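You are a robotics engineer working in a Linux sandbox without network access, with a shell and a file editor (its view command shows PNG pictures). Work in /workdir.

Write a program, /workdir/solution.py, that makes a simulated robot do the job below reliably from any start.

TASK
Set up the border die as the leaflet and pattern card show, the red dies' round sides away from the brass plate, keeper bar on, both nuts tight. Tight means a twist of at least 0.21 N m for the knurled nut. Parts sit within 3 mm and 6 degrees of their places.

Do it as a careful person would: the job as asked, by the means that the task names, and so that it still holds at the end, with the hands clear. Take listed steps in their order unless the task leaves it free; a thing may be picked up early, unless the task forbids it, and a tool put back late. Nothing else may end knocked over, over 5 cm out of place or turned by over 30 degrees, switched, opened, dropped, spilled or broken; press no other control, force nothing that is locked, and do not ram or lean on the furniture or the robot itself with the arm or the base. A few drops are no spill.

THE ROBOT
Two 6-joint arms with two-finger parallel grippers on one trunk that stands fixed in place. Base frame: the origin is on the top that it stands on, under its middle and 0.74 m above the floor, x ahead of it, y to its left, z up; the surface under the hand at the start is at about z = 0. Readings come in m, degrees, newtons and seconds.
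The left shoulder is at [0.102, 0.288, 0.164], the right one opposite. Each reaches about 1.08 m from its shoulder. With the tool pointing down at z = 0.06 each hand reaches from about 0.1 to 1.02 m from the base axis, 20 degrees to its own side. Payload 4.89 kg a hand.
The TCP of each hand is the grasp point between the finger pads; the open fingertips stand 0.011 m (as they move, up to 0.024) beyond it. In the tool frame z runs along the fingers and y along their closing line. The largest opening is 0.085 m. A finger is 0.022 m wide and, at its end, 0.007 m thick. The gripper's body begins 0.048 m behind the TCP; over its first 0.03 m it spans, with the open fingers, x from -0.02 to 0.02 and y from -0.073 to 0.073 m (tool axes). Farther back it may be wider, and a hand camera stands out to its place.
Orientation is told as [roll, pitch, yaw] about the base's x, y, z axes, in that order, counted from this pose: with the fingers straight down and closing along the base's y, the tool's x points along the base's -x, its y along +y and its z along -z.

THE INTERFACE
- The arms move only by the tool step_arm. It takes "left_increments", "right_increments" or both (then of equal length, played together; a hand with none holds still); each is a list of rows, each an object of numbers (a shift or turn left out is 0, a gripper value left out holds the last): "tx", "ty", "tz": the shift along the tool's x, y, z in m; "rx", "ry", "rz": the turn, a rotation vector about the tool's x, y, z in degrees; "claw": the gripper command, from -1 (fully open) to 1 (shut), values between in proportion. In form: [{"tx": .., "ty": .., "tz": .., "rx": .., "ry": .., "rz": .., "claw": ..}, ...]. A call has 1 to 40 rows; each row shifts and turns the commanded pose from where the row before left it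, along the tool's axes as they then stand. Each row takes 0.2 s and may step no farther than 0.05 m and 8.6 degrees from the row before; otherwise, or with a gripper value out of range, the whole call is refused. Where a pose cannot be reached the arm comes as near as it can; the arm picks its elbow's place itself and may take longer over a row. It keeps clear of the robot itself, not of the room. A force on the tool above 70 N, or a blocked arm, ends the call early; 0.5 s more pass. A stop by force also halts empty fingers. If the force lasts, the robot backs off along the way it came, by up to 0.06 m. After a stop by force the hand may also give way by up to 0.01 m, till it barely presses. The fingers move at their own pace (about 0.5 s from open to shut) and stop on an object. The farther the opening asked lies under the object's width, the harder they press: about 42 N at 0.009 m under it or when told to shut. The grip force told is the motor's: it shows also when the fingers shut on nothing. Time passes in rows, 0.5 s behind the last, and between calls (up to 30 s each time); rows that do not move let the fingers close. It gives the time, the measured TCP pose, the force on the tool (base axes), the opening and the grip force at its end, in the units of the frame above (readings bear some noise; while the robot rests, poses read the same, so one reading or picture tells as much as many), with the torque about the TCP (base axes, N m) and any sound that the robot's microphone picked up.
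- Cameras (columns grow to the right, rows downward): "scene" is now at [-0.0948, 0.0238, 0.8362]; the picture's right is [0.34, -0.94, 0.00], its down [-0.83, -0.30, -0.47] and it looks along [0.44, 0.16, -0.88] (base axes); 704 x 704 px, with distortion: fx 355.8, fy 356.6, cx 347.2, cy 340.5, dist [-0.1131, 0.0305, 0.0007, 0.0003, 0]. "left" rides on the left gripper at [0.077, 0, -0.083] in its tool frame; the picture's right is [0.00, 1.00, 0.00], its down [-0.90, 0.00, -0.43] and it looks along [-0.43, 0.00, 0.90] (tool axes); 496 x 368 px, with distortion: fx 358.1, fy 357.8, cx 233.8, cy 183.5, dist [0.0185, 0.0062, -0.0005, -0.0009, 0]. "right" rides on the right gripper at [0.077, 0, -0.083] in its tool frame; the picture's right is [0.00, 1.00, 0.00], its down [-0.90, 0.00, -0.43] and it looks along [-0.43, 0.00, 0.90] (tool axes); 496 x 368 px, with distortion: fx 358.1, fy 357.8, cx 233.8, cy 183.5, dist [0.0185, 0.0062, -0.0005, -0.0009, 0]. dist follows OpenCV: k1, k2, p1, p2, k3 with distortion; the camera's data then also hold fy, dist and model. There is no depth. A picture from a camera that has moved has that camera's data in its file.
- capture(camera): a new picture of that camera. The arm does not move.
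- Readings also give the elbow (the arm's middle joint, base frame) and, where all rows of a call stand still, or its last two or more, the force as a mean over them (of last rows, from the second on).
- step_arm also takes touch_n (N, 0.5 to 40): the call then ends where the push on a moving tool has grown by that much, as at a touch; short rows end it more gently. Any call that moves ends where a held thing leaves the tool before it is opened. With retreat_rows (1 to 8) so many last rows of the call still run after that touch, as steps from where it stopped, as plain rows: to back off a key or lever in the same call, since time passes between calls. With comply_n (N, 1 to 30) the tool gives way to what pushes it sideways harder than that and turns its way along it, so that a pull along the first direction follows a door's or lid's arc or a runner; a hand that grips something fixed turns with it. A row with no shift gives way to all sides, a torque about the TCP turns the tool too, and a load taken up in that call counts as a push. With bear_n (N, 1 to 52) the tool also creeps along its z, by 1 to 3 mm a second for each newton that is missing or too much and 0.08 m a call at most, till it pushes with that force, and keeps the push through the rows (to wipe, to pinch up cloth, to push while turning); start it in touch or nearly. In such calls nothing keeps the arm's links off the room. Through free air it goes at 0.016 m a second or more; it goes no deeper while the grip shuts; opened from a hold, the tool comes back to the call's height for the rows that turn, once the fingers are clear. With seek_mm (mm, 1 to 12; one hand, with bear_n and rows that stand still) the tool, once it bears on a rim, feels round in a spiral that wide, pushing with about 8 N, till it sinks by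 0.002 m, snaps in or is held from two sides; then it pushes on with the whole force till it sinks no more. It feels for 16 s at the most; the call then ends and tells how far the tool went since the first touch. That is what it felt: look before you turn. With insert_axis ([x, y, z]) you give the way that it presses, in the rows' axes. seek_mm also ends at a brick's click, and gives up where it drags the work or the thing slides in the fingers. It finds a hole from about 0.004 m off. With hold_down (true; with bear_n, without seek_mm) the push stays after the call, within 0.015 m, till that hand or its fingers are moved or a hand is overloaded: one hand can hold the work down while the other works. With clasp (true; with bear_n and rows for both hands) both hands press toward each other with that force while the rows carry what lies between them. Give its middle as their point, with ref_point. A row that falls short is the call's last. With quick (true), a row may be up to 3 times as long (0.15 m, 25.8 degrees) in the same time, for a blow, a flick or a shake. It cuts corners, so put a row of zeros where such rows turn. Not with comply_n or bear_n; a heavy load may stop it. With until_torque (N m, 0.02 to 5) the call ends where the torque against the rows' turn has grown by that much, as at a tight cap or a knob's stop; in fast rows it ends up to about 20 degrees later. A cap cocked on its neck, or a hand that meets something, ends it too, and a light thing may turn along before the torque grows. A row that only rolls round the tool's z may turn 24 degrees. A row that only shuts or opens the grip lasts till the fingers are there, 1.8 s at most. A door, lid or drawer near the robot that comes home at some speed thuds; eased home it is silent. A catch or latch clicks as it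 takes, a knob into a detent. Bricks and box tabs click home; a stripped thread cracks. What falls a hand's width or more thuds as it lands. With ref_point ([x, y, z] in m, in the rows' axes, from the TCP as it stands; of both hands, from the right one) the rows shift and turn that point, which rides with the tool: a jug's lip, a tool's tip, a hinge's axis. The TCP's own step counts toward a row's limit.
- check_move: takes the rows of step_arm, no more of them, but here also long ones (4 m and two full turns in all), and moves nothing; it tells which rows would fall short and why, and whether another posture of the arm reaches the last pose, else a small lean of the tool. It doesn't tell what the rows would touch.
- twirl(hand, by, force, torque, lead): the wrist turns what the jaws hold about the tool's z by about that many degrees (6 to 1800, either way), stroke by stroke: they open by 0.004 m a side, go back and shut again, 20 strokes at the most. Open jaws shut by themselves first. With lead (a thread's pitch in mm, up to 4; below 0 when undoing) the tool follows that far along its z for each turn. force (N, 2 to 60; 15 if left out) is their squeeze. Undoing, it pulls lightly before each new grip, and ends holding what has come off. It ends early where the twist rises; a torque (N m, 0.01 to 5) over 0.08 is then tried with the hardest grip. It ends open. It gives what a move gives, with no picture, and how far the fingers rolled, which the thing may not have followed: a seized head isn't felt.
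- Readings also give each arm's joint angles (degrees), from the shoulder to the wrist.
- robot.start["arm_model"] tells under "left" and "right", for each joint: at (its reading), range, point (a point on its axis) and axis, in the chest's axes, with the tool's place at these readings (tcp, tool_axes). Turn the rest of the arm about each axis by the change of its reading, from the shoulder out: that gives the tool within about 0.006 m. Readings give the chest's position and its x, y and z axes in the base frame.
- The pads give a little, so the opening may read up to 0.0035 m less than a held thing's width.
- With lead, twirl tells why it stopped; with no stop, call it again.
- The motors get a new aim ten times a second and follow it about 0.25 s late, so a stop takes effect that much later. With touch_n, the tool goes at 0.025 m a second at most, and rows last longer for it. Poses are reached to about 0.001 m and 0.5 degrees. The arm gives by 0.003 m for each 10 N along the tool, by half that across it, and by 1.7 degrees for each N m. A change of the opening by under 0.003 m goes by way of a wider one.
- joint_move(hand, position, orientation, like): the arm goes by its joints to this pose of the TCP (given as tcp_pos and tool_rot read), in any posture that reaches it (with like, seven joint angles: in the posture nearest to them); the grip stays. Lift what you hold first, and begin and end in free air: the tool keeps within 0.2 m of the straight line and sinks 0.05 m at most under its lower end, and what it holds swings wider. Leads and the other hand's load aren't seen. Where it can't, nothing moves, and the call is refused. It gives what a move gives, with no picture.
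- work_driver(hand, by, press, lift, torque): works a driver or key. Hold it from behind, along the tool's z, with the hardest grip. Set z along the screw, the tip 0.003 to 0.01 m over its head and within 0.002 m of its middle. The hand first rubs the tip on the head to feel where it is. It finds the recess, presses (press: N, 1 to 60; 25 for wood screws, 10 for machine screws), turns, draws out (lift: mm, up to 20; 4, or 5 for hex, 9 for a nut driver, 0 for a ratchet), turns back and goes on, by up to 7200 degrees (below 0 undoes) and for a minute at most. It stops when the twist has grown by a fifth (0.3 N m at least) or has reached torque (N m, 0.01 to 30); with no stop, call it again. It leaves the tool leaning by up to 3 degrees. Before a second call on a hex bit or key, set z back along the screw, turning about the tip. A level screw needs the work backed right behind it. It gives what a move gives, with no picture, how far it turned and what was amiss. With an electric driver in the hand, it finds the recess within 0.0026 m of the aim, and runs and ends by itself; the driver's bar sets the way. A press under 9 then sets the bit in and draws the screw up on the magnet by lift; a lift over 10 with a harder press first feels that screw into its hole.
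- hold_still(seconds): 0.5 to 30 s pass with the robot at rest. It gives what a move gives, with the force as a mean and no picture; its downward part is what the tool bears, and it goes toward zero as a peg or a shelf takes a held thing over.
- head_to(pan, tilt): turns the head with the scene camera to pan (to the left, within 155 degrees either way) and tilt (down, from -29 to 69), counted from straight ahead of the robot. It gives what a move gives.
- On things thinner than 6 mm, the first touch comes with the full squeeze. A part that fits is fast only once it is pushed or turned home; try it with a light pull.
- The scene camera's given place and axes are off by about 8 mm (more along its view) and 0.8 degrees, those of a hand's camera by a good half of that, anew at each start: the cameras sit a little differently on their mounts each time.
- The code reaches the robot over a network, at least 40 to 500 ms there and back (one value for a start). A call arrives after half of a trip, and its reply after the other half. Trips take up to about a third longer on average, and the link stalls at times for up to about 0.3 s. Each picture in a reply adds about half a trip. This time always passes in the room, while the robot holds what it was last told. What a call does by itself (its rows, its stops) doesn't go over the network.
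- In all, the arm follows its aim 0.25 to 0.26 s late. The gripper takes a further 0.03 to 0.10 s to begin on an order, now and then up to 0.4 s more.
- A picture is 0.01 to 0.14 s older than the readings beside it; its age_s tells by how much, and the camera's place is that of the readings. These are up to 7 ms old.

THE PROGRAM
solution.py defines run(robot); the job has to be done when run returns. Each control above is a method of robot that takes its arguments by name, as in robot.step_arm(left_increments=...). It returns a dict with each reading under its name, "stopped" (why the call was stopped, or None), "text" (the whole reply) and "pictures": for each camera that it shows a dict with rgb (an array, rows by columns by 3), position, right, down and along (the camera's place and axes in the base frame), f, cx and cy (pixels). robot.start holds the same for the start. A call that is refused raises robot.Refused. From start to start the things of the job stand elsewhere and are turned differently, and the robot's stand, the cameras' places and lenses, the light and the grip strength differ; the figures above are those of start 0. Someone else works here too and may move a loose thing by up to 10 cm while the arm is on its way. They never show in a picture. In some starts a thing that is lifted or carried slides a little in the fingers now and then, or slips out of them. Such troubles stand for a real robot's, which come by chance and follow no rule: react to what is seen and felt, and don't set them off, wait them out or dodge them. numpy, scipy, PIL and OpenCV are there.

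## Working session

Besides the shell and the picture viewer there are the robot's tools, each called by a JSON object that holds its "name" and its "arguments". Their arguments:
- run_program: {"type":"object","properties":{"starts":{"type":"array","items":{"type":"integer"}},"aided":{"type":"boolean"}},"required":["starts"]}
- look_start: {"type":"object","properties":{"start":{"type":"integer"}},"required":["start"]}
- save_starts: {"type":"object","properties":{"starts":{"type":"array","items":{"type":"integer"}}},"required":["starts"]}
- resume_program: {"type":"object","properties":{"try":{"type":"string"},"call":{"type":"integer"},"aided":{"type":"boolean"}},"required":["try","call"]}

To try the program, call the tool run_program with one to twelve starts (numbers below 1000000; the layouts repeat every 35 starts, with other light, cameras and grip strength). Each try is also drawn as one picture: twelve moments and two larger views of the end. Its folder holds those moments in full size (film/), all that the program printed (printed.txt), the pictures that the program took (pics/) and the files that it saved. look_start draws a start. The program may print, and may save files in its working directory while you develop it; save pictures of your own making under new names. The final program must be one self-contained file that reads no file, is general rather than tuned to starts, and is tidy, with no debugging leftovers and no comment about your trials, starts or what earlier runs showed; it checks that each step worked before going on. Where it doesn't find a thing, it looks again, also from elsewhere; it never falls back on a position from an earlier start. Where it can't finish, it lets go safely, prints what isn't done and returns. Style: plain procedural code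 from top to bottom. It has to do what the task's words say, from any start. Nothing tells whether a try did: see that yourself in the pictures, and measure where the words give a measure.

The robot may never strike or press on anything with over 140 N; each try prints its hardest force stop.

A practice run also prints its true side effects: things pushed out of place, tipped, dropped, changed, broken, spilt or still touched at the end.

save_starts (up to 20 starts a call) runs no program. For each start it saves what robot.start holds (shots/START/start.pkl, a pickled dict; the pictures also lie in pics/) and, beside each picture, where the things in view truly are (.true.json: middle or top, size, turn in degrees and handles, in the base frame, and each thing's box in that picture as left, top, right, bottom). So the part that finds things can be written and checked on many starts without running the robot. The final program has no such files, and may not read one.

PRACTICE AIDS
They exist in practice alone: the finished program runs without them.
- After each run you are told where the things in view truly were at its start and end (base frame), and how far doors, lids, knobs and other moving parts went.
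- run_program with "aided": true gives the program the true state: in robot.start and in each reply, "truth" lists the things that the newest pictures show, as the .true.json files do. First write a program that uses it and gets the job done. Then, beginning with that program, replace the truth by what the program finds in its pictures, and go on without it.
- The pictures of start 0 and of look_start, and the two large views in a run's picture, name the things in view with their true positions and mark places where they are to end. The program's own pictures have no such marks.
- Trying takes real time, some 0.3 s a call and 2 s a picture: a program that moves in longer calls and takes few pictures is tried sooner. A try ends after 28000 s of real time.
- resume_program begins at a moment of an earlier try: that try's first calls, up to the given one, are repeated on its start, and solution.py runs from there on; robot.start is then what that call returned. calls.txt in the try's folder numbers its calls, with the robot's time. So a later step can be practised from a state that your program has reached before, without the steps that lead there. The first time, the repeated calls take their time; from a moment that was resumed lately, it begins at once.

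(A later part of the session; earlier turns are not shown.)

```bash
cd /workdir && cat src/g_job.py
```

```text
# ---------------------------------------------------------------- getting to know the table

def holder_views(job, hand, scale):
    """Pictures of the holder from straight above, along it both ways at both ends, and from its near side."""
    holder, views = job.holder, []
    front = wrap(yaw_of(holder) + 90, 180)
    for x, distance, yaws, tilts in ((0, 0.27, (0, 25, -25, -50, 50), (25, 15)), (0.1, 0.19, (90, 70), (0,)),
                                     (-0.1, 0.19, (90, 70), (0,)), (0, 0.32, (0, 25, -25), (0, 15)),
                                     (-0.1, 0.19, (-90, -70), (0,)), (0.1, 0.19, (-90, -70), (0,))):
        middle = holder.place + x * heading(front + 90) + HOLDER_TOP * UP
        attitudes = [(front + yaw, tilt) for tilt in tilts for yaw in yaws]
        views.append(look_at(job, hand, middle, distance * scale, attitudes))
    return [view for view in views if view]


def calibrate(job, hand):
    """Finds the holder's exact pose, as this hand reaches it, together with the mount of the hand's camera."""
    for scale in (1, 1.2, 1.4):
        job.mount[hand][:] = 0
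        views = holder_views(job, hand, scale)
        if len(views) < 3:
            continue
        holder = fit_mount(views, job.holder)
        print("holder", hand, holder.place.round(4), round(yaw_of(holder), 2), "q", round(holder.quality, 2), len(views), (job.mount[hand] * 1000).round(1))  #D
        if holder.quality > 0.42:
            job.holder = job.holder_by_hand[hand] = turn_from_brass(views, holder)
            for view in views:
                note_things(job, view)
            return
    raise RuntimeError("the holder could not be measured")


def fit_mount(views, rough):
    """Sets the camera's mount so that the views, taken in one by one, agree on the holder's pose; gives that pose."""
    corners = np.c_[box_outline(0.24, HOLDER_WIDTH), np.full(4, HOLDER_TOP)]
    holder, shown, guess = new_thing("holder", rough.place, rough.axes), [], np.zeros(9)

    def errors(values):
        views[0].mount[:] = values[:6]
        holder.place = np.r_[rough.place[:2] + values[6:8], 0]
        holder.axes = turned(yaw_of(rough) + np.degrees(values[8]))
        misses = [project(view, holder.place + corners @ holder.axes.T) - pixels for view, pixels in zip(views, shown)]
        return np.r_[np.ravel(misses), values[:6] / [0.004, 0.004, 0.008, 0.006, 0.006, 0.006]]

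    for view in views:
        heights, pitches = ((-0.004, 0, 0.004), 0) if shown else (np.linspace(-0.02, 0.02, 11), 4)
        fits = [refine([view], measure_bar(view, holder, height, pitches), (0.01, 0.01, 0.01, 0.01, 0.01, 0.05))
                for height in heights]
        alone = max(fits, key=lambda fit: fit.support)
        print("   alone", alone.place.round(4), round(alone.quality, 2))  #D
        shown.append(project(view, alone.place + corners @ alone.axes.T))
        guess = least_squares(errors, guess, x_scale=0.001, loss="soft_l1").x
        errors(guess)
    return refine(views, holder, (0.01, 0.01, 0.0001, 0, 0, 0.05), mount_leeway=(0.005,) * 3 + (0.01,) * 3)


def turn_from_brass(views, holder):
    """The holder, turned end for end if need be, so that the brass plate is on its -y side."""
    brass = {}
    for side in (-1, 1):
        plate = np.array([point_of(holder, x, side * HOLDER_WIDTH / 2, z)
                          for x in np.linspace(-0.04, 0.04, 17) for z in (0.01, 0.014, 0.018)])
        facing = [view for view in views
                  if side * (camera_of(view)[0] - holder.place) @ holder.axes[:, 1] > HOLDER_WIDTH / 2 + 0.03]
        brass[side] = max([share(view, "brass", plate) for view in facing], default=0.2)
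    print("brass", brass)  #D
    return new_thing("holder", holder.place, holder.axes @ turned(0 if brass[-1] > brass[1] else 180), True)


def use_hand(job, hand):
    """Makes way for this hand by parking the other one."""
    other = HANDS[hand == "left"]
    if not job.parked[other]:
        park(job, other)
    job.parked[hand] = False
    job.holder = job.holder_by_hand.get(hand, job.holder)


def head_view(job, outward):
    """A picture from the head, with both arms upright and turned outward by about that angle."""
    for hand in sorted(HANDS, key=job.parked.get):
        park(job, hand, outward)
    job.parked = dict.fromkeys(HANDS, outward < 0)
    return look(job, "scene")


def note_parts(job, view):
    """Brings the places of all loose parts, the keeper bar too, up to date with a picture."""
    if "keeper bar" not in job.done:
        job.keeper = find_keeper(job, view) or job.keeper
    note_things(job, view)


def get_ready(job):
    """Lifts the hands, finds the holder, the leaflet and the card, and then the parts."""
    for hand in HANDS:
        picture = job.now["pictures"][hand]
        job.camera_offset[hand] = np.subtract(picture["position"], job.now[hand + "_tcp_pos"]) @ given_axes(picture)
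    for hand in HANDS:
        pose = pose_of(job, hand)
        move(job, hand, raised(pose, max(0, 0.42 - pose[2])))
    job.now = job.robot.head_to(pan=0, tilt=65)
    note_walls(job, look(job, "scene"))
    for angle, pan, tilt in ((-5, 0, 65), (15, 0, 55), (-5, 20, 62), (15, -20, 62)):
        job.now = job.robot.head_to(pan=pan, tilt=tilt)
        view = head_view(job, angle)
        note_walls(job, view)
        rough = find_holder(view)
        sheets = rough and find_sheets(job, view, rough)
        if sheets:
            break
    else:
        raise RuntimeError("the holder, the leaflet and the card were not all found")
    rough = measure_bar(view, rough, 0)
    job.holder, job.sheets = rough, sheets
    for hand in HANDS:
        use_hand(job, hand)
        calibrate(job, hand)
    view.mount[:3] += (job.holder.place - rough.place) * [1, 1, 0] @ view.given_axes
    job.sheets = find_sheets(job, view, job.holder) or job.sheets
    note_parts(job, view)
    print("rough", rough.place.round(4), round(rough.quality, 2), "wall", job.wall, "keeper", job.keeper and job.keeper.place.round(3), [(t.kind, t.place[:2].round(3).tolist()) for t in job.things])  #D
    dev_view(job, view)  #D


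def failures(job, thing):
    """How often a thing has been tried in vain at its place. Close to the leaflet or the card it may be a print."""
    doubt = 2 * (not thing.measured and from_sheets(job, thing.place) < 0.025)
    return doubt + sum(kind == thing.kind and apart(place, thing.place) < 0.025 for kind, place in job.failures)


def known(job, kind, tries):
    """The things of a kind with fewer failures than that. One that is astray comes first and gets more tries."""
    things = [each for each in job.things + [job.keeper]
              if each and each.kind == kind and failures(job, each) < tries + 6 * each.astray]
    return sorted(things, key=lambda each: (not each.astray, failures(job, each) // 2, apart(each.place, job.focus)))


def search(job, kind, tries):
    """Looks for a kind of part with the head, then with each hand's camera all over its side of the table.

    Each time that more tries are allowed, it looks from other places. A die that stands on its head is tipped over.
    """
    print("search", kind)  #D
    shift = (18, 0, -18)[tries // 2 % 3]
    for angle in (-5, 45 - abs(shift)):
        if not known(job, kind, tries):
            note_parts(job, head_view(job, angle))
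    for hand, (radius, inward) in product(HANDS, SEARCH_SPOTS):
        if known(job, kind, tries):
            return
        use_hand(job, hand)
        angle = -SIDE[hand] * (inward + shift)
        attitudes = [(angle + turn, tilt) for tilt in ((45, 30) if radius < 0.2 else (15, 0)) for turn in (0, 30, -30)]
        view = look_at(job, hand, np.r_[BASE[hand], 0] + radius * heading(angle), 0.36, attitudes)
        if view:
            note_parts(job, view)
        upended = view and kind in PATTERN and kind in job.dropped and find_upended(job, view, kind)
        if upended and not known(job, kind, tries):
            draw_clear(job, hand, upended, job.holder.axes[:, 1])


# ---------------------------------------------------------------- picking up

def pad_pose(point, yaw, tilt):
    """The pose that puts the lowest spot of the finger pads at a point."""
    return np.r_[point + tool_axes(yaw, tilt) @ [PAD_HALF * np.sign(tilt), 0, -FINGERTIP], yaw, tilt]


def lying_grasps(die):
    """Ways to hold a lying die so that a quarter turn of the hand stands it up, or just to lay it elsewhere."""
    head = bearing(die.axes[:, 2])
    shank, middle = (die.place + along * heading(head) - 0.008 * UP for along in (0.018, DIE_TOP / 2))
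    options = [(0, pad_pose(shank, head, 50), 0.032, -40, False),
               (0.5, pad_pose(shank, head + 180, -40), 0.032, 50, False)]
    for turn, tilt, shift in product(range(0, 360, 15), (0, 30, 45, 60), (0, 0.009, -0.009)):
        across, askew = abs(wrap(turn, 180)) < 45, abs(wrap(turn, 90))
        point = shank + shift * heading(head) if across else middle + shift * heading(head + 90)
        if askew <= (30 if across else 15):
            options.append((5 + tilt / 45 + askew / 15 + 100 * abs(shift), pad_pose(point, head + turn, tilt),
                            0.032 + askew / 3000 if across else 0.066, tilt, False))
    return options


def grasp_options(thing):
    """Ways to hold a thing: (cost, pose, opening, the hand's tilt to put it down, whether fit to seat it)."""
    yaw, turns, nut = yaw_of(thing), range(0, 360, 15), thing.kind == "nut"
    if thing.kind == "keeper":
        return [(20 * abs(x) + tilt / 10,
                 pad_pose(point_of(thing, x, 0, 0.002), yaw + turn, tilt + round(lean_of(thing, yaw + turn))),
                 0.047, tilt, True)
                for x, turn, tilt in product((0, 0.015, -0.015, 0.03, -0.03), (0, 180), (0, 20, 30))
                if abs(lean_of(thing, yaw + 90)) < 12]
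    if thing.astray:
        top = top_of(thing)
        return [(tilt / 30 + (thing.stretch - 1) * abs(wrap(turn, 180)) / 5 + 400 * (0.011 - depth),
                 pad_pose(np.r_[top[:2], max(top[2] - depth, 0.002)], yaw + turn + 90 * nut, tilt),
                 0.038 if nut else 0.028, 40 if nut and thing.stretch > 1.2 else tilt, False)
                for turn, tilt, depth in product(turns, (0, 30), (0.011, 0.007, 0.003))]
    if nut:
        return [(cost, pad_pose(point_of(thing, 0, 0, 0.003), turn, tilt), 0.04, tilt, tilt == 0)
                for turn in turns for tilt, cost in ((0, 0), (30, 1), (45, 1.5), (60, 2.5), (-20, 2), (-35, 2.5))]
    if thing.axes[2, 2] < 0.5:
        return lying_grasps(thing)
    options = []
    for turn in turns:
        askew = abs(wrap(turn, 90)) * thing.measured
        square = not thing.measured or turn % (180 if thing.kind == "red" else 90) == 0
        options += [(cost + askew / 15, pad_pose(point_of(thing, 0, 0, 0.027), yaw + turn, tilt),
                     0.03 if askew else 0.026, tilt, square and tilt == 0)
                    for tilt, cost in ((0, 0), (45, 1), (30, 1.4), (60, 2), (72, 3), (-20, 2), (-35, 2.5))]
    return options


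def seat_yaws(job, kind, turn):
    """The hand's yaws at which it may seat a thing that it holds turned by that much."""
    turns = {"red": [turn], "nut": [0, 180, 90, 270]}.get(kind, [0, 180])
    return [yaw_of(job.holder) + each for each in turns]


def reaches_seat(job, hand, kind, seat, turn):
    """Whether this hand can seat a thing that it holds turned by that much."""
    arm = arm_shape(hand, np.r_[point_of(job.holder, *seat) + 0.04 * UP, 0, 0])
    return (arm.radius > 0.235 and arm.elbow[1] - 0.09 > job.wall
            and any(abs(wrap(yaw - arm.plane)) < 170 for yaw in seat_yaws(job, kind, turn)))


def hover_over(thing, pose):
    """The pose from which the hand's camera looks at a thing before the hand goes in."""
    return backed(pose, 0.15 if thing.kind == "keeper" else BACK_OFF)


def plan_grasp(job, thing, seat):
    """The best grasp of a thing that a hand can get to, with the way there; None if there is none."""
    grasps = []
    for hand in HANDS:
        cylinders = obstacles(job, hand, thing)
        for cost, pose, opening, upright, square in grasp_options(thing):
            arm, points, hover = arm_shape(hand, pose), gripper_points(opening), hover_over(thing, pose)
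            twist = abs(wrap(pose[3] - arm.plane))
            if twist > 168 or (arm.radius < 0.25 and not pose[4]) or apart(pose, POLE) < 0.06:
                continue
            room = min(room_for(job, hand, each, points, cylinders) for each in (pose, hover))
            direct = square and reaches_seat(job, hand, thing.kind, seat, pose[3] - yaw_of(thing))
            cost += 1.5 * (not direct) + 200 * max(0, 0.01 - room) + 8 * max(0, arm.stretch - 0.5) + twist / 400
            cost += (2 if thing.measured else 0.5) * job.parked[hand]
            cost += 0.003 * abs(unwound(hand, pose)[3] - pose_of(job, hand)[3])
            cost += 3 * sum(apart(hover, bad) < 0.03 and abs(wrap(hover[3] - bad[3])) < 50 for bad in job.bad_views)
            if room > 0:
                grasps.append(SimpleNamespace(cost=cost, hand=hand, thing=thing, pose=pose, hover=hover,
                                              opening=opening, upright=upright, direct=direct, upside_down=False))
    for grasp in sorted(grasps, key=lambda each: each.cost)[:40]:
        use_hand(job, grasp.hand)
        grasp.route = find_route(job, grasp.hand, grasp.hover, gripper_points(grasp.opening),
                                 obstacles(job, grasp.hand), [grasp.pose])
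        print("  plan", thing.kind, grasp.hand, grasp.pose.round(3), round(grasp.cost, 2), grasp.direct, bool(grasp.route))  #D
        if grasp.route:
            return grasp
    return None


def approach(job, thing, seat):
    """Brings a hand over a thing and measures it from there, till the hand is lined up; gives the grasp."""
    steady = False
    for looks in range(5):
        grasp = plan_grasp(job, thing, seat)
        if grasp is None:
            break
        off = pose_of(job, grasp.hand) - unwound(grasp.hand, grasp.hover)
        if looks and np.linalg.norm(off[:3]) < 0.01 and np.linalg.norm(off[3:]) < 10:
            return grasp
        if not drive(job, grasp.hand, grasp.route, rest=2, opening=0.085 if not looks else 0.06):
            break
        view = look(job, grasp.hand)
        note_things(job, view)
        found = measure(job, view, thing)
        dev_view(job, view, found)  #D
        if found is None:
            job.bad_views.append(grasp.hover)
            break
        if steady and apart(found.place, thing.place) < 0.003:
            return grasp
        steady, thing = thing.measured, found
        if thing.kind == "keeper":
            job.keeper = thing
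    job.failures.append((thing.kind, head_of(thing)))
    return None


def approach_astray(job, thing, seat):
    """Looks at a fallen part from two places above it and brings a hand over it; gives the grasp.

    If it lies on or against the holder so that the fingers can't take it, they draw it clear instead.
< truncated lines 294-456 >
... grasp.offset) * 1000).round(1), round(upright - grasp.upright, 1), "q", round(still.quality, 2), round(slid.quality, 2), still.support, slid.support, job.now[grasp.hand + "_grip_width"])  #D
    dev_view(job, view, found)  #D
    dev_hold(job, swung(0), axes)  #D
    if found.quality > 0.4 and abs(upright - grasp.upright) > 2:
        print("  slid and swung", ((offset - grasp.offset) * 1000).round(1), round(upright - grasp.upright, 1))  #D
        grasp.offset, grasp.upright = offset, upright
    elif found.quality > 0.4 and offset[2] - grasp.offset[2] > 0.004:
        print("  slid", ((offset - grasp.offset) * 1000).round(1))  #D
        grasp.offset[2] = offset[2]


def height_over(job, grasp, place):
    """How high the held thing is over a place."""
    pose = pose_of(job, grasp.hand)
    return (pose[:3] + tool_axes(*pose[3:]) @ grasp.offset - place)[2]


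def lower(job, grasp, place, yaw, entry, touch, beyond=0.003):
    """Lowers the thing to its place, from the entry's height on till it touches; tells how high it stays."""
    hand, pose = grasp.hand, pose_to_put(grasp, place, yaw)
    lined_up = move(job, hand, raised(pose, pose_of(job, hand)[2] - pose[2]))
    if lined_up and settle(job, hand, raised(pose, entry + 0.005)):
        move(job, hand, raised(pose, -beyond), step=0.003, touch_n=touch)
    print("  lowered", round(height_over(job, grasp, place) * 1000, 1), ((pose_of(job, grasp.hand) - pose) * [1000, 1000, 1000, 1, 1]).round(1), bool(job.now["stopped"]), job.now[grasp.hand + "_ft_force"])  #D
    return height_over(job, grasp, place)


def feel_in(job, grasp, place, push, spiral):
    """Feels round for the seat while pushing down; tells how high the thing stays."""
    down = -UP @ tool_axes(0, grasp.upright)
    play(job, grasp.hand, [{}] * 3, bear_n=push, seek_mm=spiral, insert_axis=down.tolist())
    print("  felt", round(height_over(job, grasp, place) * 1000, 1), (job.now["stopped"] or "")[28:90])  #D
    return height_over(job, grasp, place)


def free_spots(job, grasp):
    """Places on the table, with a yaw of the hand, where the thing can be left within good reach of both hands."""
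    cylinders, points = obstacles(job, grasp.hand), gripper_points(grasp.opening)
    here, spots, targets = pose_of(job, grasp.hand), [], []
    relay = grasp.thing.axes[2, 2] < 0.5 and grasp.upright == grasp.pose[4]

    def suits(pose):
        return (abs(wrap(pose[3] - arm_shape(grasp.hand, pose).plane)) < 155
                and all(room_for(job, grasp.hand, backed(pose, by), points, cylinders) > 0.008 for by in (0, BACK_OFF)))

    def later_poses(place, yaw):
        if relay:
            return [pad_pose(place, bearing(grasp.thing.axes[:, 2]) + yaw - grasp.pose[3], 50)]
        return [pad_pose(place, yaw, tilt) for tilt in (50, -40) if grasp.upside_down]

    for x in np.arange(0.12, 0.56, 0.02):
        for y in np.arange(-0.3, 0.31, 0.02):
            place = np.array([x, y, 0])
            if (all(0.3 < apart(place, BASE[hand]) < 0.78 for hand in HANDS) and apart(place, POLE) > 0.16
                    and from_sheets(job, place) > 0.06):
                wanted = 0.08 if grasp.thing.astray or grasp.upside_down or relay else 0.055
                cramped = max(0, wanted - room_at(job, cylinders, place[None]))
                poor = sum(apart(place, spot) < 0.07 for spot in job.poor_spots)
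                spots.append((apart(place, here) + 10 * cramped + 0.3 * poor, place))
    for _, place in sorted(spots, key=lambda spot: spot[0])[:80]:
        if all(apart(place, listed) > 0.045 for listed, _ in targets):
            poses = [unwound(grasp.hand, pose_to_put(grasp, place, here[3] + turn)) for turn in range(0, 360, 30)]
            poses = [pose for pose in poses if all(map(suits, [pose] + later_poses(place, pose[3])))]
            targets += [(place, pose[3]) for pose in sorted(poses, key=lambda pose: abs(pose[3] - here[3]))[:4:2]]
    return targets[:20]


def touch_down(job, hand):
    """Lowers what a hand holds straight down, till it touches."""
    move(job, hand, raised(pose_of(job, hand), -0.3), step=0.01, touch_n=4)


def release(job, hand):
    """Opens the fingers a little and lifts the hand straight up."""
    set_opening(job, hand, job.now[hand + "_grip_width"] + 0.012)
    move(job, hand, raised(pose_of(job, hand), BACK_OFF))


def turn_over(job, grasp, place, yaw):
    """Turns over the nut that the hand has just put down: a quarter turn onto its rim, a new grip, and another."""
    hand = grasp.hand
    for side, middle in ((-1, NUT_TOP / 2), (1, NUT_WIDTH / 2)):
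        before, after = (np.r_[place + middle * UP - tool_axes(yaw, tilt) @ [0.005 * side, 0, FINGERTIP], yaw, tilt]
                         for tilt in (50, -40))
        set_opening(job, hand, 0.042)
        if not (drive(job, hand, [raised(pose_of(job, hand), 0.04), raised(before, 0.04)])
                and settle(job, hand, before)):
            return
        set_opening(job, hand, 0)
        print("  turn over", job.now[hand + "_grip_width"], dev_turn(job, hand))  #D
        if not (drive(job, hand, [raised(before, 0.03), raised(after, 0.03)]) and holds(job, hand)):
            return
        touch_down(job, hand)
        print("  turned", ((pose_of(job, hand) - after) * [1000, 1000, 1000, 1, 1]).round(1), dev_turn(job, hand))  #D


def set_aside(job, grasp):
    """Stands the held thing on a free spot, from where it can be taken straight from above, or else puts it back."""
    thing = grasp.thing
    if not grasp.direct and apart(thing.place, job.focus) < 0.04:
        job.poor_spots.append(job.focus)
    spots = free_spots(job, grasp) if thing.kind != "keeper" else []
    target = carry(job, grasp, spots + [(thing.place * [1, 1, 0], grasp.pose[3])] * (not thing.astray))
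    if target:
        lower(job, grasp, *target, 0.012, 4, beyond=0.04)
        if grasp.upside_down:
            turn_over(job, grasp, *target)
    elif holds(job, grasp.hand):
        touch_down(job, grasp.hand)
    if not (target and holds(job, grasp.hand)):
        return look_below(job, grasp)
    release(job, grasp.hand)
    job.focus = target[0]
    job.failures = [(kind, place) for kind, place in job.failures if apart(place, job.focus) > 0.06]
    if thing.kind == "keeper":
        job.keeper = thing
    else:
        job.things.append(new_thing(thing.kind, target[0]))


def look_below(job, grasp):
    """After a miss or a slip: opens the hand, draws it back and looks where the thing is now."""
    print(f"A part ({grasp.thing.kind}) was missed or has slipped; looking where it lies.")
    job.focus = pose_of(job, grasp.hand)[:3]
    job.dropped.add(grasp.thing.kind)
    let_go(job, grasp)
    look_round(job, grasp.hand)


# ---------------------------------------------------------------- seating the parts

def seat_die(job, grasp, place, yaw):
    """Lowers a die into its pocket; tells whether it went down."""
    height = lower(job, grasp, place, yaw, HOLDER_TOP - POCKET_FLOOR, 12)
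    for _ in range(2):
        if height > 0.003 and holds(job, grasp.hand):
            height = feel_in(job, grasp, place, 10, 4)
    return height < 0.006


def seat_keeper(job, grasp, place, yaw):
    """Lowers the keeper bar over the studs and the dies; tells whether it went down."""
    height = lower(job, grasp, place, yaw, STUD_TOP - BOSS_TOP, 8)
    for _ in range(3):
        if height > 0.002 and holds(job, grasp.hand):
            height = feel_in(job, grasp, place, 10, 3)
    return height < 0.003


def reach_round_nut(job, grasp, place, height):
    """Opens the fingers and sets them anew round a nut that is on its stud, that far over its seat."""
    hand = grasp.hand
    set_opening(job, hand, 0.038)
    grasp.offset = np.array([0, 0, FINGERTIP + 0.002])
    pose = pose_to_put(grasp, place + height * UP, arm_shape(hand, pose_of(job, hand)).plane + 60)
    drive(job, hand, [np.r_[pose_of(job, hand)[:3], pose[3:]]])
    settle(job, hand, pose)


def tighten(job, grasp):
    """Turns the nut on in small steps with the hardest grip; gives the greatest twist that the wrist measured.

    The wrist's readings are noisy, so the twist counts as the mean of the last four.
    """
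    hand, twists, greatest = grasp.hand, [0, 0, 0], 0
    zero = np.mean([job.robot.hold_still(seconds=0.5)[hand + "_moment"][2] for _ in range(8)])
    set_opening(job, hand, 0)
    while len(twists) < 58 and greatest < TWIST_AIM and play(job, hand, [{"rz": 2}]) and holds(job, hand):
        twists.append(job.now[hand + "_moment"][2] - zero)
        greatest = max(greatest, np.mean(twists[-4:]))
    print("  tighten", round(zero, 3), round(greatest, 3), "steps", len(twists) - 3, np.round(twists[-6:], 2), job.now[hand + "_finger_force"], job.now[hand + "_grip_width"], dev_nuts(job, hand))  #D
    return greatest


def seat_nut(job, grasp, place, yaw):
    """Puts the nut on its stud, runs it down and tightens it. If it binds on the way, it is turned back first.

    A nut that slides right down without meeting the thread is upside down.
    """
    height = lower(job, grasp, place, yaw, STUD_TOP - BOSS_TOP - KEEPER_TOP, 5)
    if holds(job, grasp.hand):
        height = feel_in(job, grasp, place, 8, 3)
    grasp.upside_down = height < 0.002
    if grasp.upside_down or height > 0.017 or not holds(job, grasp.hand):
        return False
    reach_round_nut(job, grasp, place, NUT_TRAVEL)
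    for _ in range(12):
        job.now = job.robot.twirl(hand=grasp.hand, by=720, force=25, lead=THREAD_MM, torque=0.2)
        height = height_over(job, grasp, place)
        print("  twirl", round(height * 1000, 1), job.now["stopped"], job.now["fingers rolled"], job.now[grasp.hand + "_tool_rot"], dev_nuts(job, grasp.hand))  #D
        if job.now["stopped"] and height > 0.004:
            job.now = job.robot.twirl(hand=grasp.hand, by=-180, force=25, lead=-THREAD_MM)
        elif job.now["stopped"] or height < -0.001:
            reach_round_nut(job, grasp, place, 0)
            if tighten(job, grasp) > TWIST_NEEDED + TWIST_MARGIN:
                return True
    let_go(job, grasp)
    raise RuntimeError("a nut did not get tight")


def shows_seated(job, grasp, place):
    """Looks whether the part is on its seat; takes a red die out again if it faces the wrong way."""
    kind, pose = grasp.thing.kind, pose_of(job, grasp.hand)
    let_go(job, grasp)
    if kind == "nut":
        return True
    view, seated = look(job, grasp.hand), new_thing(kind, place, job.holder.axes)
    if kind == "keeper":
        found = measure_bar(view, seated, place[2])
        dev_view(job, view, found)  #D
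        print("  shows", (found.place - place).round(4), round(found.quality, 2))  #D
        return found.quality > 0.3 and apart(found.place, place) < 0.004
    top = point_of(seated, 0, 0, DIE_TOP) + shift_grid([0.005, 0, 0], [0, 0.005, 0], 0.001)
    print("  shows", round(share(view, kind, top), 2))  #D
    if share(view, kind, top) < 0.2:
        return False
    grasp.thing, grasp.pose = turn_to_arc(view, seated) if kind == "red" else seated, pose
    if grasp.thing.axes[:, 1] @ job.holder.axes[:, 1] > 0.9:
        return True
    take(job, grasp)
    return False


# ---------------------------------------------------------------- the job

def install(job, grasp, seat, put_in):
    """Carries the held part to its seat and puts it in, with a second go if it catches; tells whether it is in."""
    place = point_of(job.holder, *seat)
    for _ in range(2):
        here = pose_of(job, grasp.hand)[3]
        yaws = sorted(seat_yaws(job, grasp.thing.kind, grasp.turn),
                      key=lambda yaw: abs(unwound(grasp.hand, np.r_[place, yaw, 0])[3] - here))
        target = holds(job, grasp.hand) and carry(job, grasp, [(place, yaw) for yaw in yaws])
        if not target:
            break
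        check_hold(job, grasp)
        if put_in(job, grasp, *target):
            return shows_seated(job, grasp, place)
    print("  recover", job.now["stopped"], job.now[grasp.hand + "_grip_width"])  #D
    return False


def fit_part(job, name, kind, seat, put_in):
    """Finds a part of this kind and puts it to its seat, which is given in the holder's frame."""
    print("==", name, job.now["time"])  #D
    job.focus, tries = job.holder.place, 2
    for _ in range(20):
        while tries <= 8 and not known(job, kind, tries):
            search(job, kind, tries)
            tries += 2 * (not known(job, kind, tries))
        if not known(job, kind, tries):
            raise RuntimeError(f"no {name} was found that a hand could take")
        thing = known(job, kind, tries)[0]
        if kind == "keeper" and kind in job.dropped:
            grasp = approach_fallen_keeper(job, thing, seat)
        elif thing.astray or kind in job.dropped and failures(job, thing) % 2:
            grasp = approach_astray(job, thing, seat)
        else:
            grasp = approach(job, thing, seat)
        if grasp is None:
            continue
        if take(job, grasp) and grasp.direct and install(job, grasp, seat, put_in):
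            job.seated.append(new_thing(kind, point_of(job.holder, *seat), job.holder.axes))
            job.done.append(name)
            return
        if holds(job, grasp.hand):
            set_aside(job, grasp)
        else:
            look_below(job, grasp)
    raise RuntimeError(f"the {name} could not be put in")


def run(robot):
    """Does the job step by step, and leaves both hands empty and clear of it."""
    unknown = SimpleNamespace(place=np.array([0.3, 0, 0]), axes=turned(-90), size=(3, 1, SHEETS[0][2]))
    job = SimpleNamespace(robot=robot, now=robot.start, done=[], seated=[], things=[], keeper=None, dropped=set(),
                          failures=[], bad_views=[], poor_spots=[], focus=None,
                          holder=new_thing("holder", [2, 0, 0]), holder_by_hand={}, wall=-0.56, far=0.8,
                          sheets=[unknown], wood_colour={}, parked=dict.fromkeys(HANDS, False),
                          mount={camera: np.zeros(6) for camera in HANDS + ("scene",)}, camera_offset={})
    steps = [(f"{PATTERN[i]} die for pocket {i + 1}", PATTERN[i], ((i - 4) * PITCH, 0, POCKET_FLOOR), seat_die)
             for i in POCKET_ORDER]
    steps.append(("keeper bar", "keeper", (0, 0, BOSS_TOP), seat_keeper))
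    steps += [(name, "nut", (x, 0, BOSS_TOP + KEEPER_TOP), seat_nut)
              for name, x in (("first nut", -STUD_X), ("second nut", STUD_X))]
    try:
        get_ready(job)
        for step in steps:
            fit_part(job, *step)
    except Exception as trouble:
        import traceback; traceback.print_exc(file=__import__("sys").stdout)  #D
        print(f"Stopped: {trouble}. Not done:", ", ".join(step[0] for step in steps if step[0] not in job.done))
    for hand in HANDS:
        if holds(job, hand):
            touch_down(job, hand)
            release(job, hand)
        if not job.parked[hand]:
            park(job, hand)
```

View /workdir/runs/047_start133/film.png

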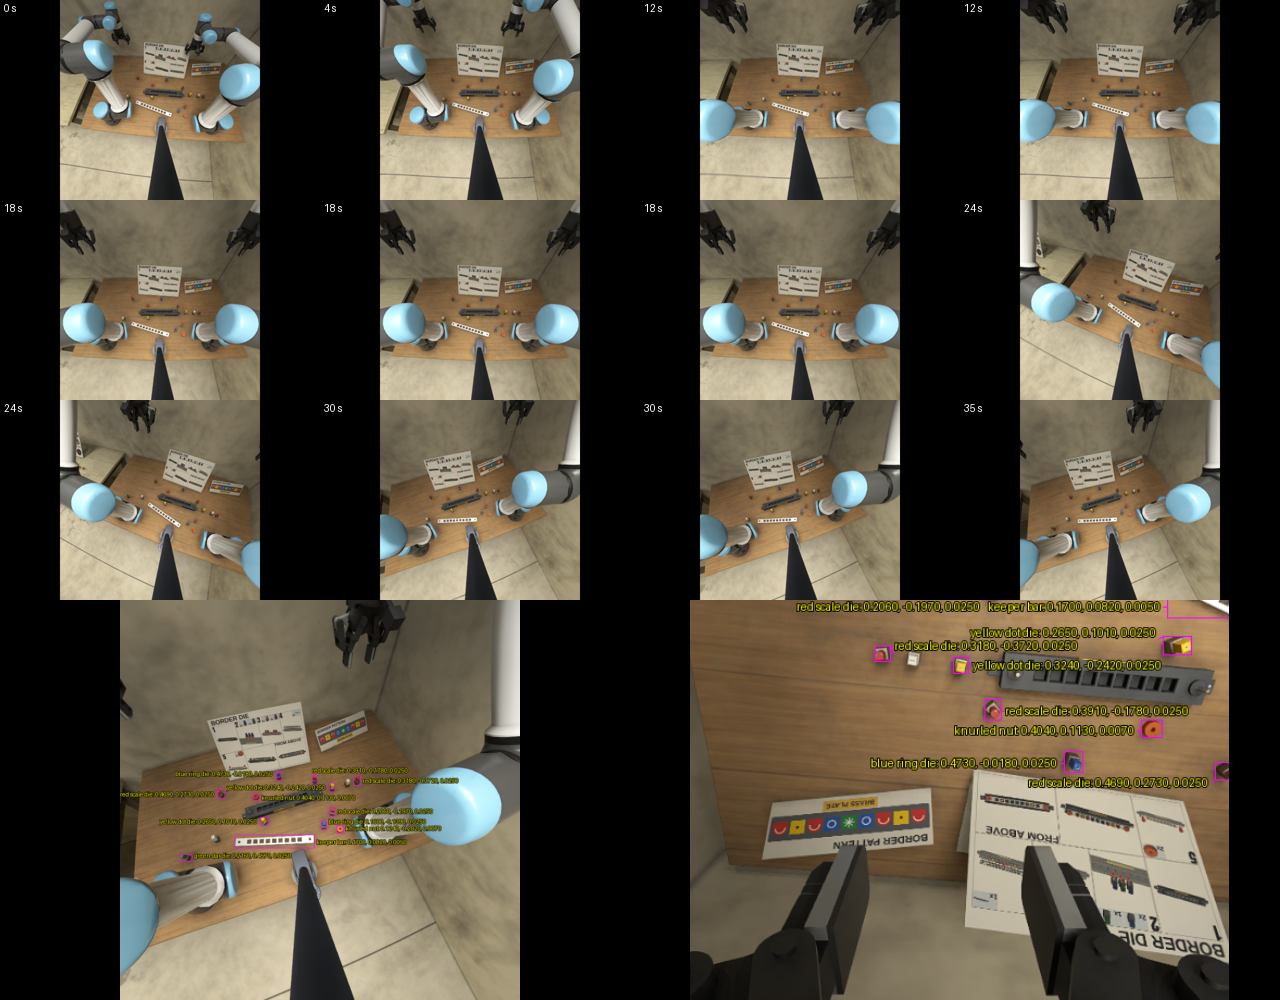

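```bash
cd /workdir && cat src/d_find.py; ls *.py
```

```text
# ---------------------------------------------------------------- finding things roughly

def best_on_map(grids, yaws, score_of):
    """Turns the maps so that each yaw in turn runs along their rows and scores them: the best (score, place, yaw)."""
    size, best = max(MAP_SHAPE), (-np.inf, None, None)
    for yaw in yaws:
        warp = cv2.getRotationMatrix2D((MAP_SHAPE[1] / 2, MAP_SHAPE[0] / 2), 90 - yaw, 1)
        warp[:, 2] += (size - np.array(MAP_SHAPE[::-1])) / 2
        _, peak, _, spot = cv2.minMaxLoc(score_of(*(cv2.warpAffine(grid, warp, (size, size)) for grid in grids)))
        if peak > best[0]:
            column, row = cv2.invertAffineTransform(warp) @ [*spot, 1]
            best = (peak, np.r_[MAP_CORNER + CELL * np.array([row, column]), 0], yaw)
    return best


def find_bar(body, wood, length, width):
    """The bar of this size on the map that has wood along both sides: (score, place, yaw)."""
    long, wide = int(length / CELL) | 1, int(width / CELL) | 1

    def score_of(inside, around):
        flank, shift = cv2.blur(around, (1, 5)), wide // 2 + 3
        ridge = cv2.blur(inside, (1, wide)) * np.minimum(np.roll(flank, shift, 0), np.roll(flank, -shift, 0))
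        return cv2.blur(ridge - 0.5 * cv2.blur(around, (1, wide)), (long, 1))

    return best_on_map((body, wood), np.arange(-180, 0, 1.5), score_of)


def find_sheets(job, view, holder):
    """The leaflet and the card, each by its foot: a straight edge of its length, with wood before it."""
    points, wood = map_points(0), cv2.morphologyEx(from_above(view, "wood", 0), cv2.MORPH_OPEN, disc(5))
    covered = cv2.morphologyEx((wood < 0.5).astype(np.uint8), cv2.MORPH_OPEN, disc(0.07 / CELL))
    paper = (1 - wood) * cv2.dilate(covered, disc(0.06 / CELL))
    paper *= (points[..., 0] > holder.place[0] + 0.06) & (points[..., 0] < job.far - 0.03) & (points[..., 1] > job.wall)
    sheets = []
    for size in SHEETS:
        def score_of(behind, before):
            step = np.roll(cv2.blur(behind, (1, 5)), 3, 0) * np.roll(cv2.blur(before, (1, 5)), -3, 0)
            return cv2.blur(step, (int(size[0] / CELL) | 1, 1))

        score, place, yaw = best_on_map((paper, wood), np.arange(-135, -45, 1.0), score_of)
        if score < 0.4:
            return None
        sheets.append(new_thing("sheet", place, turned(yaw)))
        sheets[-1].size = size
        paper *= ~over_bar(sheets[-1], points, size[0] + 0.02, 0.1)
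    return sheets


def find_holder(view):
    """The holder, as a dark bar on the table."""
    dark, wood = (from_above(view, colour, HOLDER_TOP * 0.6) for colour in ("dark", "wood"))
    score, place, yaw = find_bar(dark, wood, HOLDER_LENGTH + 0.016, HOLDER_WIDTH + 0.004)
    return new_thing("holder", place, turned(yaw)) if score > 0.25 else None


def find_keeper(job, view):
    """The keeper bar, as a strip of metal on the table. After a fall it may stand on edge or lie on the holder."""
    points, fallen = map_points(KEEPER_TOP), "keeper" in job.dropped
    pixels = project(view, points)
    holder = over_bar(job.holder, points, HOLDER_LENGTH + 0.06, HOLDER_WIDTH + 0.03)
    metal = np.where(holder, sample(view.masks["white"], pixels) * fallen,
                     sample(~view.masks["wood"] & (view.clear > 0) & (view.light > -0.35), pixels))
    metal = cv2.morphologyEx(metal, cv2.MORPH_CLOSE, disc(5))
    wood = np.maximum(sample(view.masks["wood"], pixels), holder) * (1 - metal)
    score, place, yaw = find_bar(metal, wood, KEEPER_LENGTH, KEEPER_WIDTH)
    print("   keeper", round(score, 2), place.round(3), yaw)  #D
    return new_thing("keeper", place, turned(yaw)) if score > (0.08 if fallen else 0.25) else None


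def patches(view, mask, height, least, most):
    """The patches of a mask whose area is within these bounds at this height: (point, its pixel, all pixels)."""
    eye, axes = camera_of(view)
    count, labels, stats, middles = cv2.connectedComponentsWithStats(mask)
    for label in range(1, count):
        left, top, wide, high, area = stats[label]
        if area < 8 or min(left, top, mask.shape[1] - left - wide, mask.shape[0] - top - high) < 1:
            continue
        point = point_at_height(view, middles[label], height)
        across = np.cross(point - eye, axes[:, 0])
        spans = np.array([across, np.cross(point - eye, across)])
        spans *= 1e-3 / np.linalg.norm(spans, axis=1)[:, None]
        pixel_area = 1e-6 / max(abs(np.linalg.det(project(view, point + spans) - project(view, point))), 1e-9)
        if least < area * pixel_area < most and max(wide, high) * np.sqrt(pixel_area) < 0.055:
            yield point, middles[label], np.argwhere(labels == label)[:, ::-1]


def shining_nuts(view):
    """Nuts whose tops mirror the lamp and so lose their colour: a dark bore in a bright disc."""
    for point, pixel, _ in patches(view, view.masks["bore"].astype(np.uint8), NUT_TOP, 20e-6, 110e-6):
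        top, around = (project(view, ring(point, radius)) for radius in (0.0095, 0.02))
        disc_light, bore_light = sample(view.light, top), sample(view.light, [pixel])[0]
        if disc_light.min() > max(bore_light + 0.3, np.median(sample(view.light, around))):
            yield point, pixel, np.repeat(top, 3, axis=0)


def find_blobs(view, kind):
    """Patches of this kind's colour and size, as things that stand on the table; each has its pixels."""
    mask = view.masks[kind].astype(np.uint8)
    if view.camera != "scene":
        cv2.drawContours(mask, cv2.findContours(mask, cv2.RETR_EXTERNAL, cv2.CHAIN_APPROX_SIMPLE)[0], -1, 1, cv2.FILLED)
        mask = cv2.morphologyEx(cv2.morphologyEx(mask, cv2.MORPH_OPEN, disc(3)), cv2.MORPH_CLOSE, disc(5))
    if kind == "nut":
        found = [*shining_nuts(view), *patches(view, mask, 0.009, 250e-6, 1300e-6)]
    else:
        found = patches(view, mask, HEAD_MIDDLE, 110e-6, 900e-6)
    blobs = []
    for point, pixel, pixels in found:
        if all(apart(point, blob.place) > 0.012 for blob in blobs):
            blobs.append(new_thing(kind, point * [1, 1, 0]))
            blobs[-1].pixel, blobs[-1].pixels = pixel, pixels
    return blobs


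def note_walls(job, view):
    """The arms are kept within the right and the far edge of the table, as walls may stand behind them."""
    wood = cv2.morphologyEx((from_above(view, "wood", 0) > 0.5).astype(np.uint8), cv2.MORPH_OPEN, disc(7))
    _, labels, stats, _ = cv2.connectedComponentsWithStats(wood)
    table = np.isin(labels, 1 + np.flatnonzero(stats[1:, cv2.CC_STAT_AREA] * CELL ** 2 > 0.02))
    job.wall = min(MAP_CORNER[1] + CELL * np.argmax(table.sum(axis=0) * CELL > 0.1), -0.54) - 0.02
    job.far = MAP_CORNER[0] + CELL * (MAP_SHAPE[0] - np.argmax(table.sum(axis=1)[::-1] * CELL > 0.1))


def from_sheets(job, points):
    """The least distance of these points from the leaflet and the card; below zero within or under one."""
    distances = []
    for sheet in job.sheets:
        along, back, up = ((np.atleast_2d(points) - sheet.place) @ sheet.axes).T
        length, depth, top = sheet.size
        distances.append(np.max([abs(along) - length / 2 - 0.005, 0.9 * (SHEET_LEAN * up - back), back - depth,
                                 up - top], axis=0))
    return np.min(distances)


def is_fixture(job, view, blob):
    """Whether a blob is a part that is already seated, the brass plate, the keeper's shine, a print or the robot."""
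    for part in job.seated:
        middle = part.place + (0.009 if part.kind == "nut" else HEAD_MIDDLE + 0.004) * UP
        if part.kind == blob.kind and apart(point_at_height(view, blob.pixel, middle[2]), middle) < 0.015:
            return True
    plate = new_thing("plate", point_of(job.holder, 0, -HOLDER_WIDTH / 2), job.holder.axes)
    on_plate = over_bar(plate, point_at_height(view, blob.pixel, HOLDER_TOP / 2), 0.1, 0.014)
    on_keeper = job.keeper and over_bar(job.keeper, blob.place, KEEPER_LENGTH + 0.03, KEEPER_WIDTH + 0.02)
    return (blob.kind in ("yellow", "nut") and on_plate or blob.kind == "white" and on_keeper
            or from_sheets(job, np.linspace(camera_of(view)[0], blob.place, 200)) < -0.004
            or blob.place[0] > job.far or blob.place[1] < job.wall or apart(blob.place, POLE) < 0.05
            or min(apart(blob.place, BASE[hand]) for hand in HANDS) < 0.085)


def loose_blobs(job, view, kind):
    """The loose parts of a kind in a picture. One that has fallen onto the holder is marked as astray."""
    found, margin = [], 0.01 * (kind in job.dropped)
    for blob in find_blobs(view, kind):
        blob.astray = over_bar(job.holder, blob.place, HOLDER_LENGTH + 2 * margin, HOLDER_WIDTH + margin)
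        possible = kind in job.dropped if blob.astray else share(view, "wood", ring(blob.place, 0.027)) > 0.25
        if possible and not is_fixture(job, view, blob):
            found.append(blob)
    return found


def forget(job, thing, within):
    """Strikes the things of this kind that are that close to it from the list."""
    job.things = [each for each in job.things if each.kind != thing.kind or apart(each.place, thing.place) > within]


def note_things(job, view):
    """Brings the list of loose dies and nuts up to date with a picture."""
    job.things = [thing for thing in job.things if share(view, "wood", ring(thing.place + 0.008 * UP, 0.011)) < 0.95]
    for kind in ("red", "yellow", "blue", "green", "white", "nut"):
        for new in loose_blobs(job, view, kind):
            near = [old.kind for old in job.things if apart(old.place, new.place) < 0.035]
            if kind == "white" and job.dropped.intersection(near):
                continue  # the steel shank of a lying die
            if view.camera != "scene":
                forget(job, new, 0.022)
            if not any(old.kind == kind and apart(old.place, new.place) <= 0.022 for old in job.things):
                job.things.append(new)


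build.py
col.py
crop.py
devlib.py
dist.py
e1.py
e2.py
ed.py
final_041.py
final_044.py
final_047.py
fk.py
g4.py
g5.py
geo.py
geo2.py
geo3.py
heads.py
lib0.py
lib1.py
mm.py
mock.py
mont.py
moved.py
pk.py
pr.py
resume.py
resume2.py
slips.py
solution.py
solution_keep.py
st.py
t1.py
t10.py
t11.py
t12.py
t13.py
t14.py
t2.py
t3.py
t4.py
t5.py
t6.py
t7.py
t8.py
t9.py
vis0.py
```

```bash
cd /workdir && cat src/a_head.py src/c_pictures.py
```

```text
"""Sets up the border die: nine dies into the holder, the keeper bar over them, both nuts tight.

Lengths are in m and angles in degrees. A pose of a hand is (x, y, z, yaw, tilt): the fingers always
close along a level line, and a positive tilt points them toward the side of the hand's camera.
A thing has a place (the middle of its underside) and axes; the round side of a red die is its +y.
The holder's x runs along its pockets and its +y points away from the brass plate.
"""
import re
from itertools import product
from types import SimpleNamespace

import cv2
import numpy as np
from scipy.optimize import least_squares
from scipy.spatial.distance import cdist
from scipy.spatial.transform import Rotation

# The pattern card from end to end, and the pockets in the leaflet's order.
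PATTERN = ("red", "yellow", "red", "blue", "green", "blue", "red", "yellow", "red")
POCKET_ORDER = (4, 3, 5, 1, 7, 2, 6, 0, 8)

# The parts.
PITCH, STUD_X = 0.027, 0.152
HOLDER_LENGTH, HOLDER_WIDTH, HOLDER_TOP, POCKET_FLOOR = 0.344, 0.056, 0.028, 0.010
BOSS_TOP, STUD_TOP = 0.034, 0.068
SHANK_WIDTH, SHANK_TOP, HEAD_WIDTH, DIE_TOP = 0.0197, 0.024, 0.0138, 0.050
HEAD_MIDDLE = 0.038
KEEPER_LENGTH, KEEPER_WIDTH, KEEPER_TOP = 0.336, 0.034, 0.010
NUT_WIDTH, NUT_TOP, NUT_TRAVEL, THREAD_MM = 0.0286, 0.013, 0.0073, 1.25
TWIST_NEEDED, TWIST_MARGIN, TWIST_AIM = 0.21, 0.04, 0.29

# The leaflet and the card on their stands (length, depth, top), and how far they lean back for each m of height.
SHEETS, SHEET_LEAN = ((0.42, 0.2, 0.27), (0.32, 0.088, 0.105)), 0.45

# The robot.
HANDS = ("left", "right")
BASE = {"left": np.array([0.06, 0.42]), "right": np.array([0.06, -0.42])}
SIDE = {"left": 1, "right": -1}
POLE = np.array([0.0, 0.0])
POLE_PARTS = [(0, 0, 0.024, 1.0), (0, 0, 0.056, 0.04), (0.04, 0, 0.028, 0.115)]
FINGERTIP, PAD_HALF, WRIST_RADIUS = 0.024, 0.011, 0.088
CAMERA_PLACE, CAMERA_VIEW = np.array([0.077, 0.0, -0.083]), np.array([-0.43, 0.0, 0.903])
CARRY_HEIGHT, BACK_OFF = 0.135, 0.086

# Where a hand's camera searches: the distance from the arm's base, and the angle toward the robot's middle.
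SEARCH_SPOTS = ((0.13, -40), (0.13, 30), (0.13, 100), (0.36, 80), (0.36, 45), (0.36, 10), (0.36, -25), (0.3, -65),
                (0.55, -15), (0.55, 15), (0.55, 50))

# The map of the table top, as seen from above.
CELL, MAP_CORNER, MAP_SHAPE = 0.004, np.array([-0.24, -1.0]), (260, 450)
UP = np.array([0.0, 0.0, 1.0])


# ---------------------------------------------------------------- geometry

def wrap(angle, period=360):
    return (angle + period / 2) % period - period / 2


def heading(angle):
    return np.array([np.cos(np.radians(angle)), np.sin(np.radians(angle)), 0.0])


def bearing(vector):
    return np.degrees(np.arctan2(vector[1], vector[0]))


def turned(yaw, pitch=0.0, roll=0.0):
    return Rotation.from_euler("xyz", [roll, pitch, yaw], degrees=True).as_matrix()


def tool_axes(yaw, tilt=0.0, roll=0.0):
    return turned(yaw, tilt, roll) * [-1, 1, -1]


def apart(a, b):
    """Distance as seen from above."""
    return np.linalg.norm(np.asarray(a)[..., :2] - np.asarray(b)[..., :2], axis=-1)


def new_thing(kind, place, axes=None, measured=False):
    return SimpleNamespace(kind=kind, place=np.array(place, float), measured=measured, astray=False,
                           axes=np.eye(3) if axes is None else axes)


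def yaw_of(thing):
    return bearing(thing.axes[:, 0])


def lean_of(thing, yaw):
    """How far a thing's top leans toward this bearing."""
    return np.degrees(np.arctan2(thing.axes[:, 2] @ heading(yaw), thing.axes[2, 2]))


def point_of(thing, x, y=0.0, z=0.0):
    return thing.place + thing.axes @ [x, y, z]


def head_of(thing):
    """The middle of a die's coloured head; of other things, their place."""
    return point_of(thing, 0, 0, HEAD_MIDDLE) if thing.kind in PATTERN else thing.place


def top_of(thing):
    return point_of(thing, 0, 0, {"keeper": KEEPER_TOP, "nut": NUT_TOP}.get(thing.kind, DIE_TOP))


def over_bar(bar, points, length, width):
    local = (np.asarray(points) - bar.place) @ bar.axes
    return (abs(local[..., 0]) < length / 2) & (abs(local[..., 1]) < width / 2)


# ---------------------------------------------------------------- pictures

def given_axes(picture):
    u, _, v = np.linalg.svd(np.array([picture["right"], picture["down"], picture["along"]]).T)
    return u @ v


def make_view(job, camera, picture, given_place):
    """A picture with its camera's data and with its pixels sorted by colour, as against the table's wood."""
    image = cv2.GaussianBlur(picture["rgb"].astype(np.float32), (0, 0), 0.5)
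    level = np.log(image + 4)
    red, blue, light = level[..., 0] - level[..., 1], level[..., 2] - level[..., 1], level[..., 1]
    brown = (red - blue > 0.42) & (red - blue < 1.0) & (red > 0.05) & (red < 0.4)
    if brown.mean() > 0.05 or camera not in job.wood_colour:
        job.wood_colour[camera] = [np.median(channel[brown]) for channel in (red, blue, light)]
    red, blue, light = (c - wood for c, wood in zip((red, blue, light), job.wood_colour[camera]))
    grey = (red < -0.08) & (red > -0.35) & (blue > 0.17) & (blue < 0.6)
    masks = {
        "wood": (abs(red) < 0.11) & (abs(blue) < 0.16) & (light > -0.8) & (light < 0.5),
        "red": (red > 0.3) & (blue > -0.25 * red) | (red > 0.14) & (blue > 0.14),
        "nut": (red > 0.17) & (blue < -0.3 * red) | (red > -0.1) & (blue < 0.15) & (blue > -0.35) & (light > 0.5),
        "yellow": (red > -0.28) & ((red < 0.1) & (blue < -0.4) | (red < -0.04) & (blue < -0.12) & (light > 0.4)),
        "blue": (red < -0.3) & (blue > 0.62),
        "green": (red < -0.36) & (blue < 0.28),
        "white": grey & (light > 0.3),
        "bore": (red > 0.1) & (light < cv2.blur(light, (15, 15)) - 0.25),
        "brass": (red > -0.1) & (red < 0.3) & (blue < -0.3),
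        "dark": (light < 0.0) & (blue > 0.17),
    }
    clear = np.pad(np.ones(np.subtract(light.shape, 8), np.float32), 4)
    return SimpleNamespace(camera=camera, image=image, masks=masks, light=light, clear=clear, mount=job.mount[camera],
                           given_place=np.array(given_place), given_axes=given_axes(picture),
                           lens=np.array([picture[key] for key in ("f", "fy", "cx", "cy")]),
                           dist=np.array(picture["dist"], float))


def camera_of(view):
    """The camera's place and axes, corrected for the way it sits on its mount."""
    return (view.given_place + view.given_axes @ view.mount[:3],
            view.given_axes @ Rotation.from_rotvec(view.mount[3:]).as_matrix())


def project(view, points):
    """Pixels of points; those behind or far beside the camera come out far outside the picture."""
    place, axes = camera_of(view)
    local = (np.atleast_2d(points) - place) @ axes
    x, y = (np.clip(local[..., i] / np.maximum(local[..., 2], 1e-3), -3, 3) for i in (0, 1))
    k1, k2, p1, p2, k3 = view.dist
    square = np.minimum(x * x + y * y, 3.0)
    gain = 1 + square * (k1 + square * (k2 + square * k3))
    bent = np.stack([x * gain + 2 * p1 * x * y + p2 * (square + 2 * x * x),
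                     y * gain + p1 * (square + 2 * y * y) + 2 * p2 * x * y], axis=-1)
    return bent * view.lens[:2] + view.lens[2:]


def point_at_height(view, pixel, height):
    """The point at this height that a pixel shows."""
    fx, fy, cx, cy = view.lens
    matrix = np.array([[fx, 0, cx], [0, fy, cy], [0, 0, 1]])
    place, axes = camera_of(view)
    ray = axes @ np.r_[cv2.undistortPoints(np.array([[pixel]], float), matrix, view.dist).ravel(), 1]
    return place + ray * (height - place[2]) / min(ray[2], -1e-3)


def sample(image, pixels):
    """The image's values at an array of pixels; zero outside of it."""
    grid = np.asarray(pixels, np.float32)
    values = cv2.remap(image.astype(np.float32, copy=False), grid.reshape(-1, grid.shape[-2], 2), None,
                       cv2.INTER_LINEAR)
    return values.reshape(grid.shape[:-1] + image.shape[2:])


def share(view, colour, points):
    """The share of these points that show the colour."""
    return sample(view.masks[colour], project(view, points)).mean()


def ring(middle, radius):
    return np.asarray(middle) + radius * np.array([heading(a) for a in range(0, 360, 15)])


def map_points(height):
    """The points of the map's cells, at this height over the table."""
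    rows, columns = np.indices(MAP_SHAPE)
    return np.dstack([MAP_CORNER[0] + CELL * rows, MAP_CORNER[1] + CELL * columns, np.full(MAP_SHAPE, height)])


def from_above(view, colour, height):
    return sample(view.masks[colour], project(view, map_points(height)))


def disc(width):
    return cv2.getStructuringElement(cv2.MORPH_ELLIPSE, (int(width) | 1, int(width) | 1))


def look(job, camera):
    """A new view from the head's or a hand's camera; in a hand's view the fingers are marked as not clear."""
    picture = job.robot.capture(camera=camera)["pictures"][camera]
    if camera == "scene":
        return make_view(job, camera, picture, picture["position"])
    pose = pose_of(job, camera)
    view = make_view(job, camera, picture, pose[:3] + given_axes(picture) @ job.camera_offset[camera])
    points = gripper_points(job.now[camera + "_grip_width"])
    for side in (-1, 1):
        for front, back in ((0.03, -0.014), (-0.012, -0.05)):
            finger = points[(side * points[:, 1] > 0) & (points[:, 2] < front) & (points[:, 2] > back)]
            outline = project(view, pose[:3] + finger @ tool_axes(*pose[3:]).T)
            cv2.fillConvexPoly(view.clear, cv2.convexHull(outline.astype(np.int32)), 0)
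    dev_view(job, view)  #D
    return view
```

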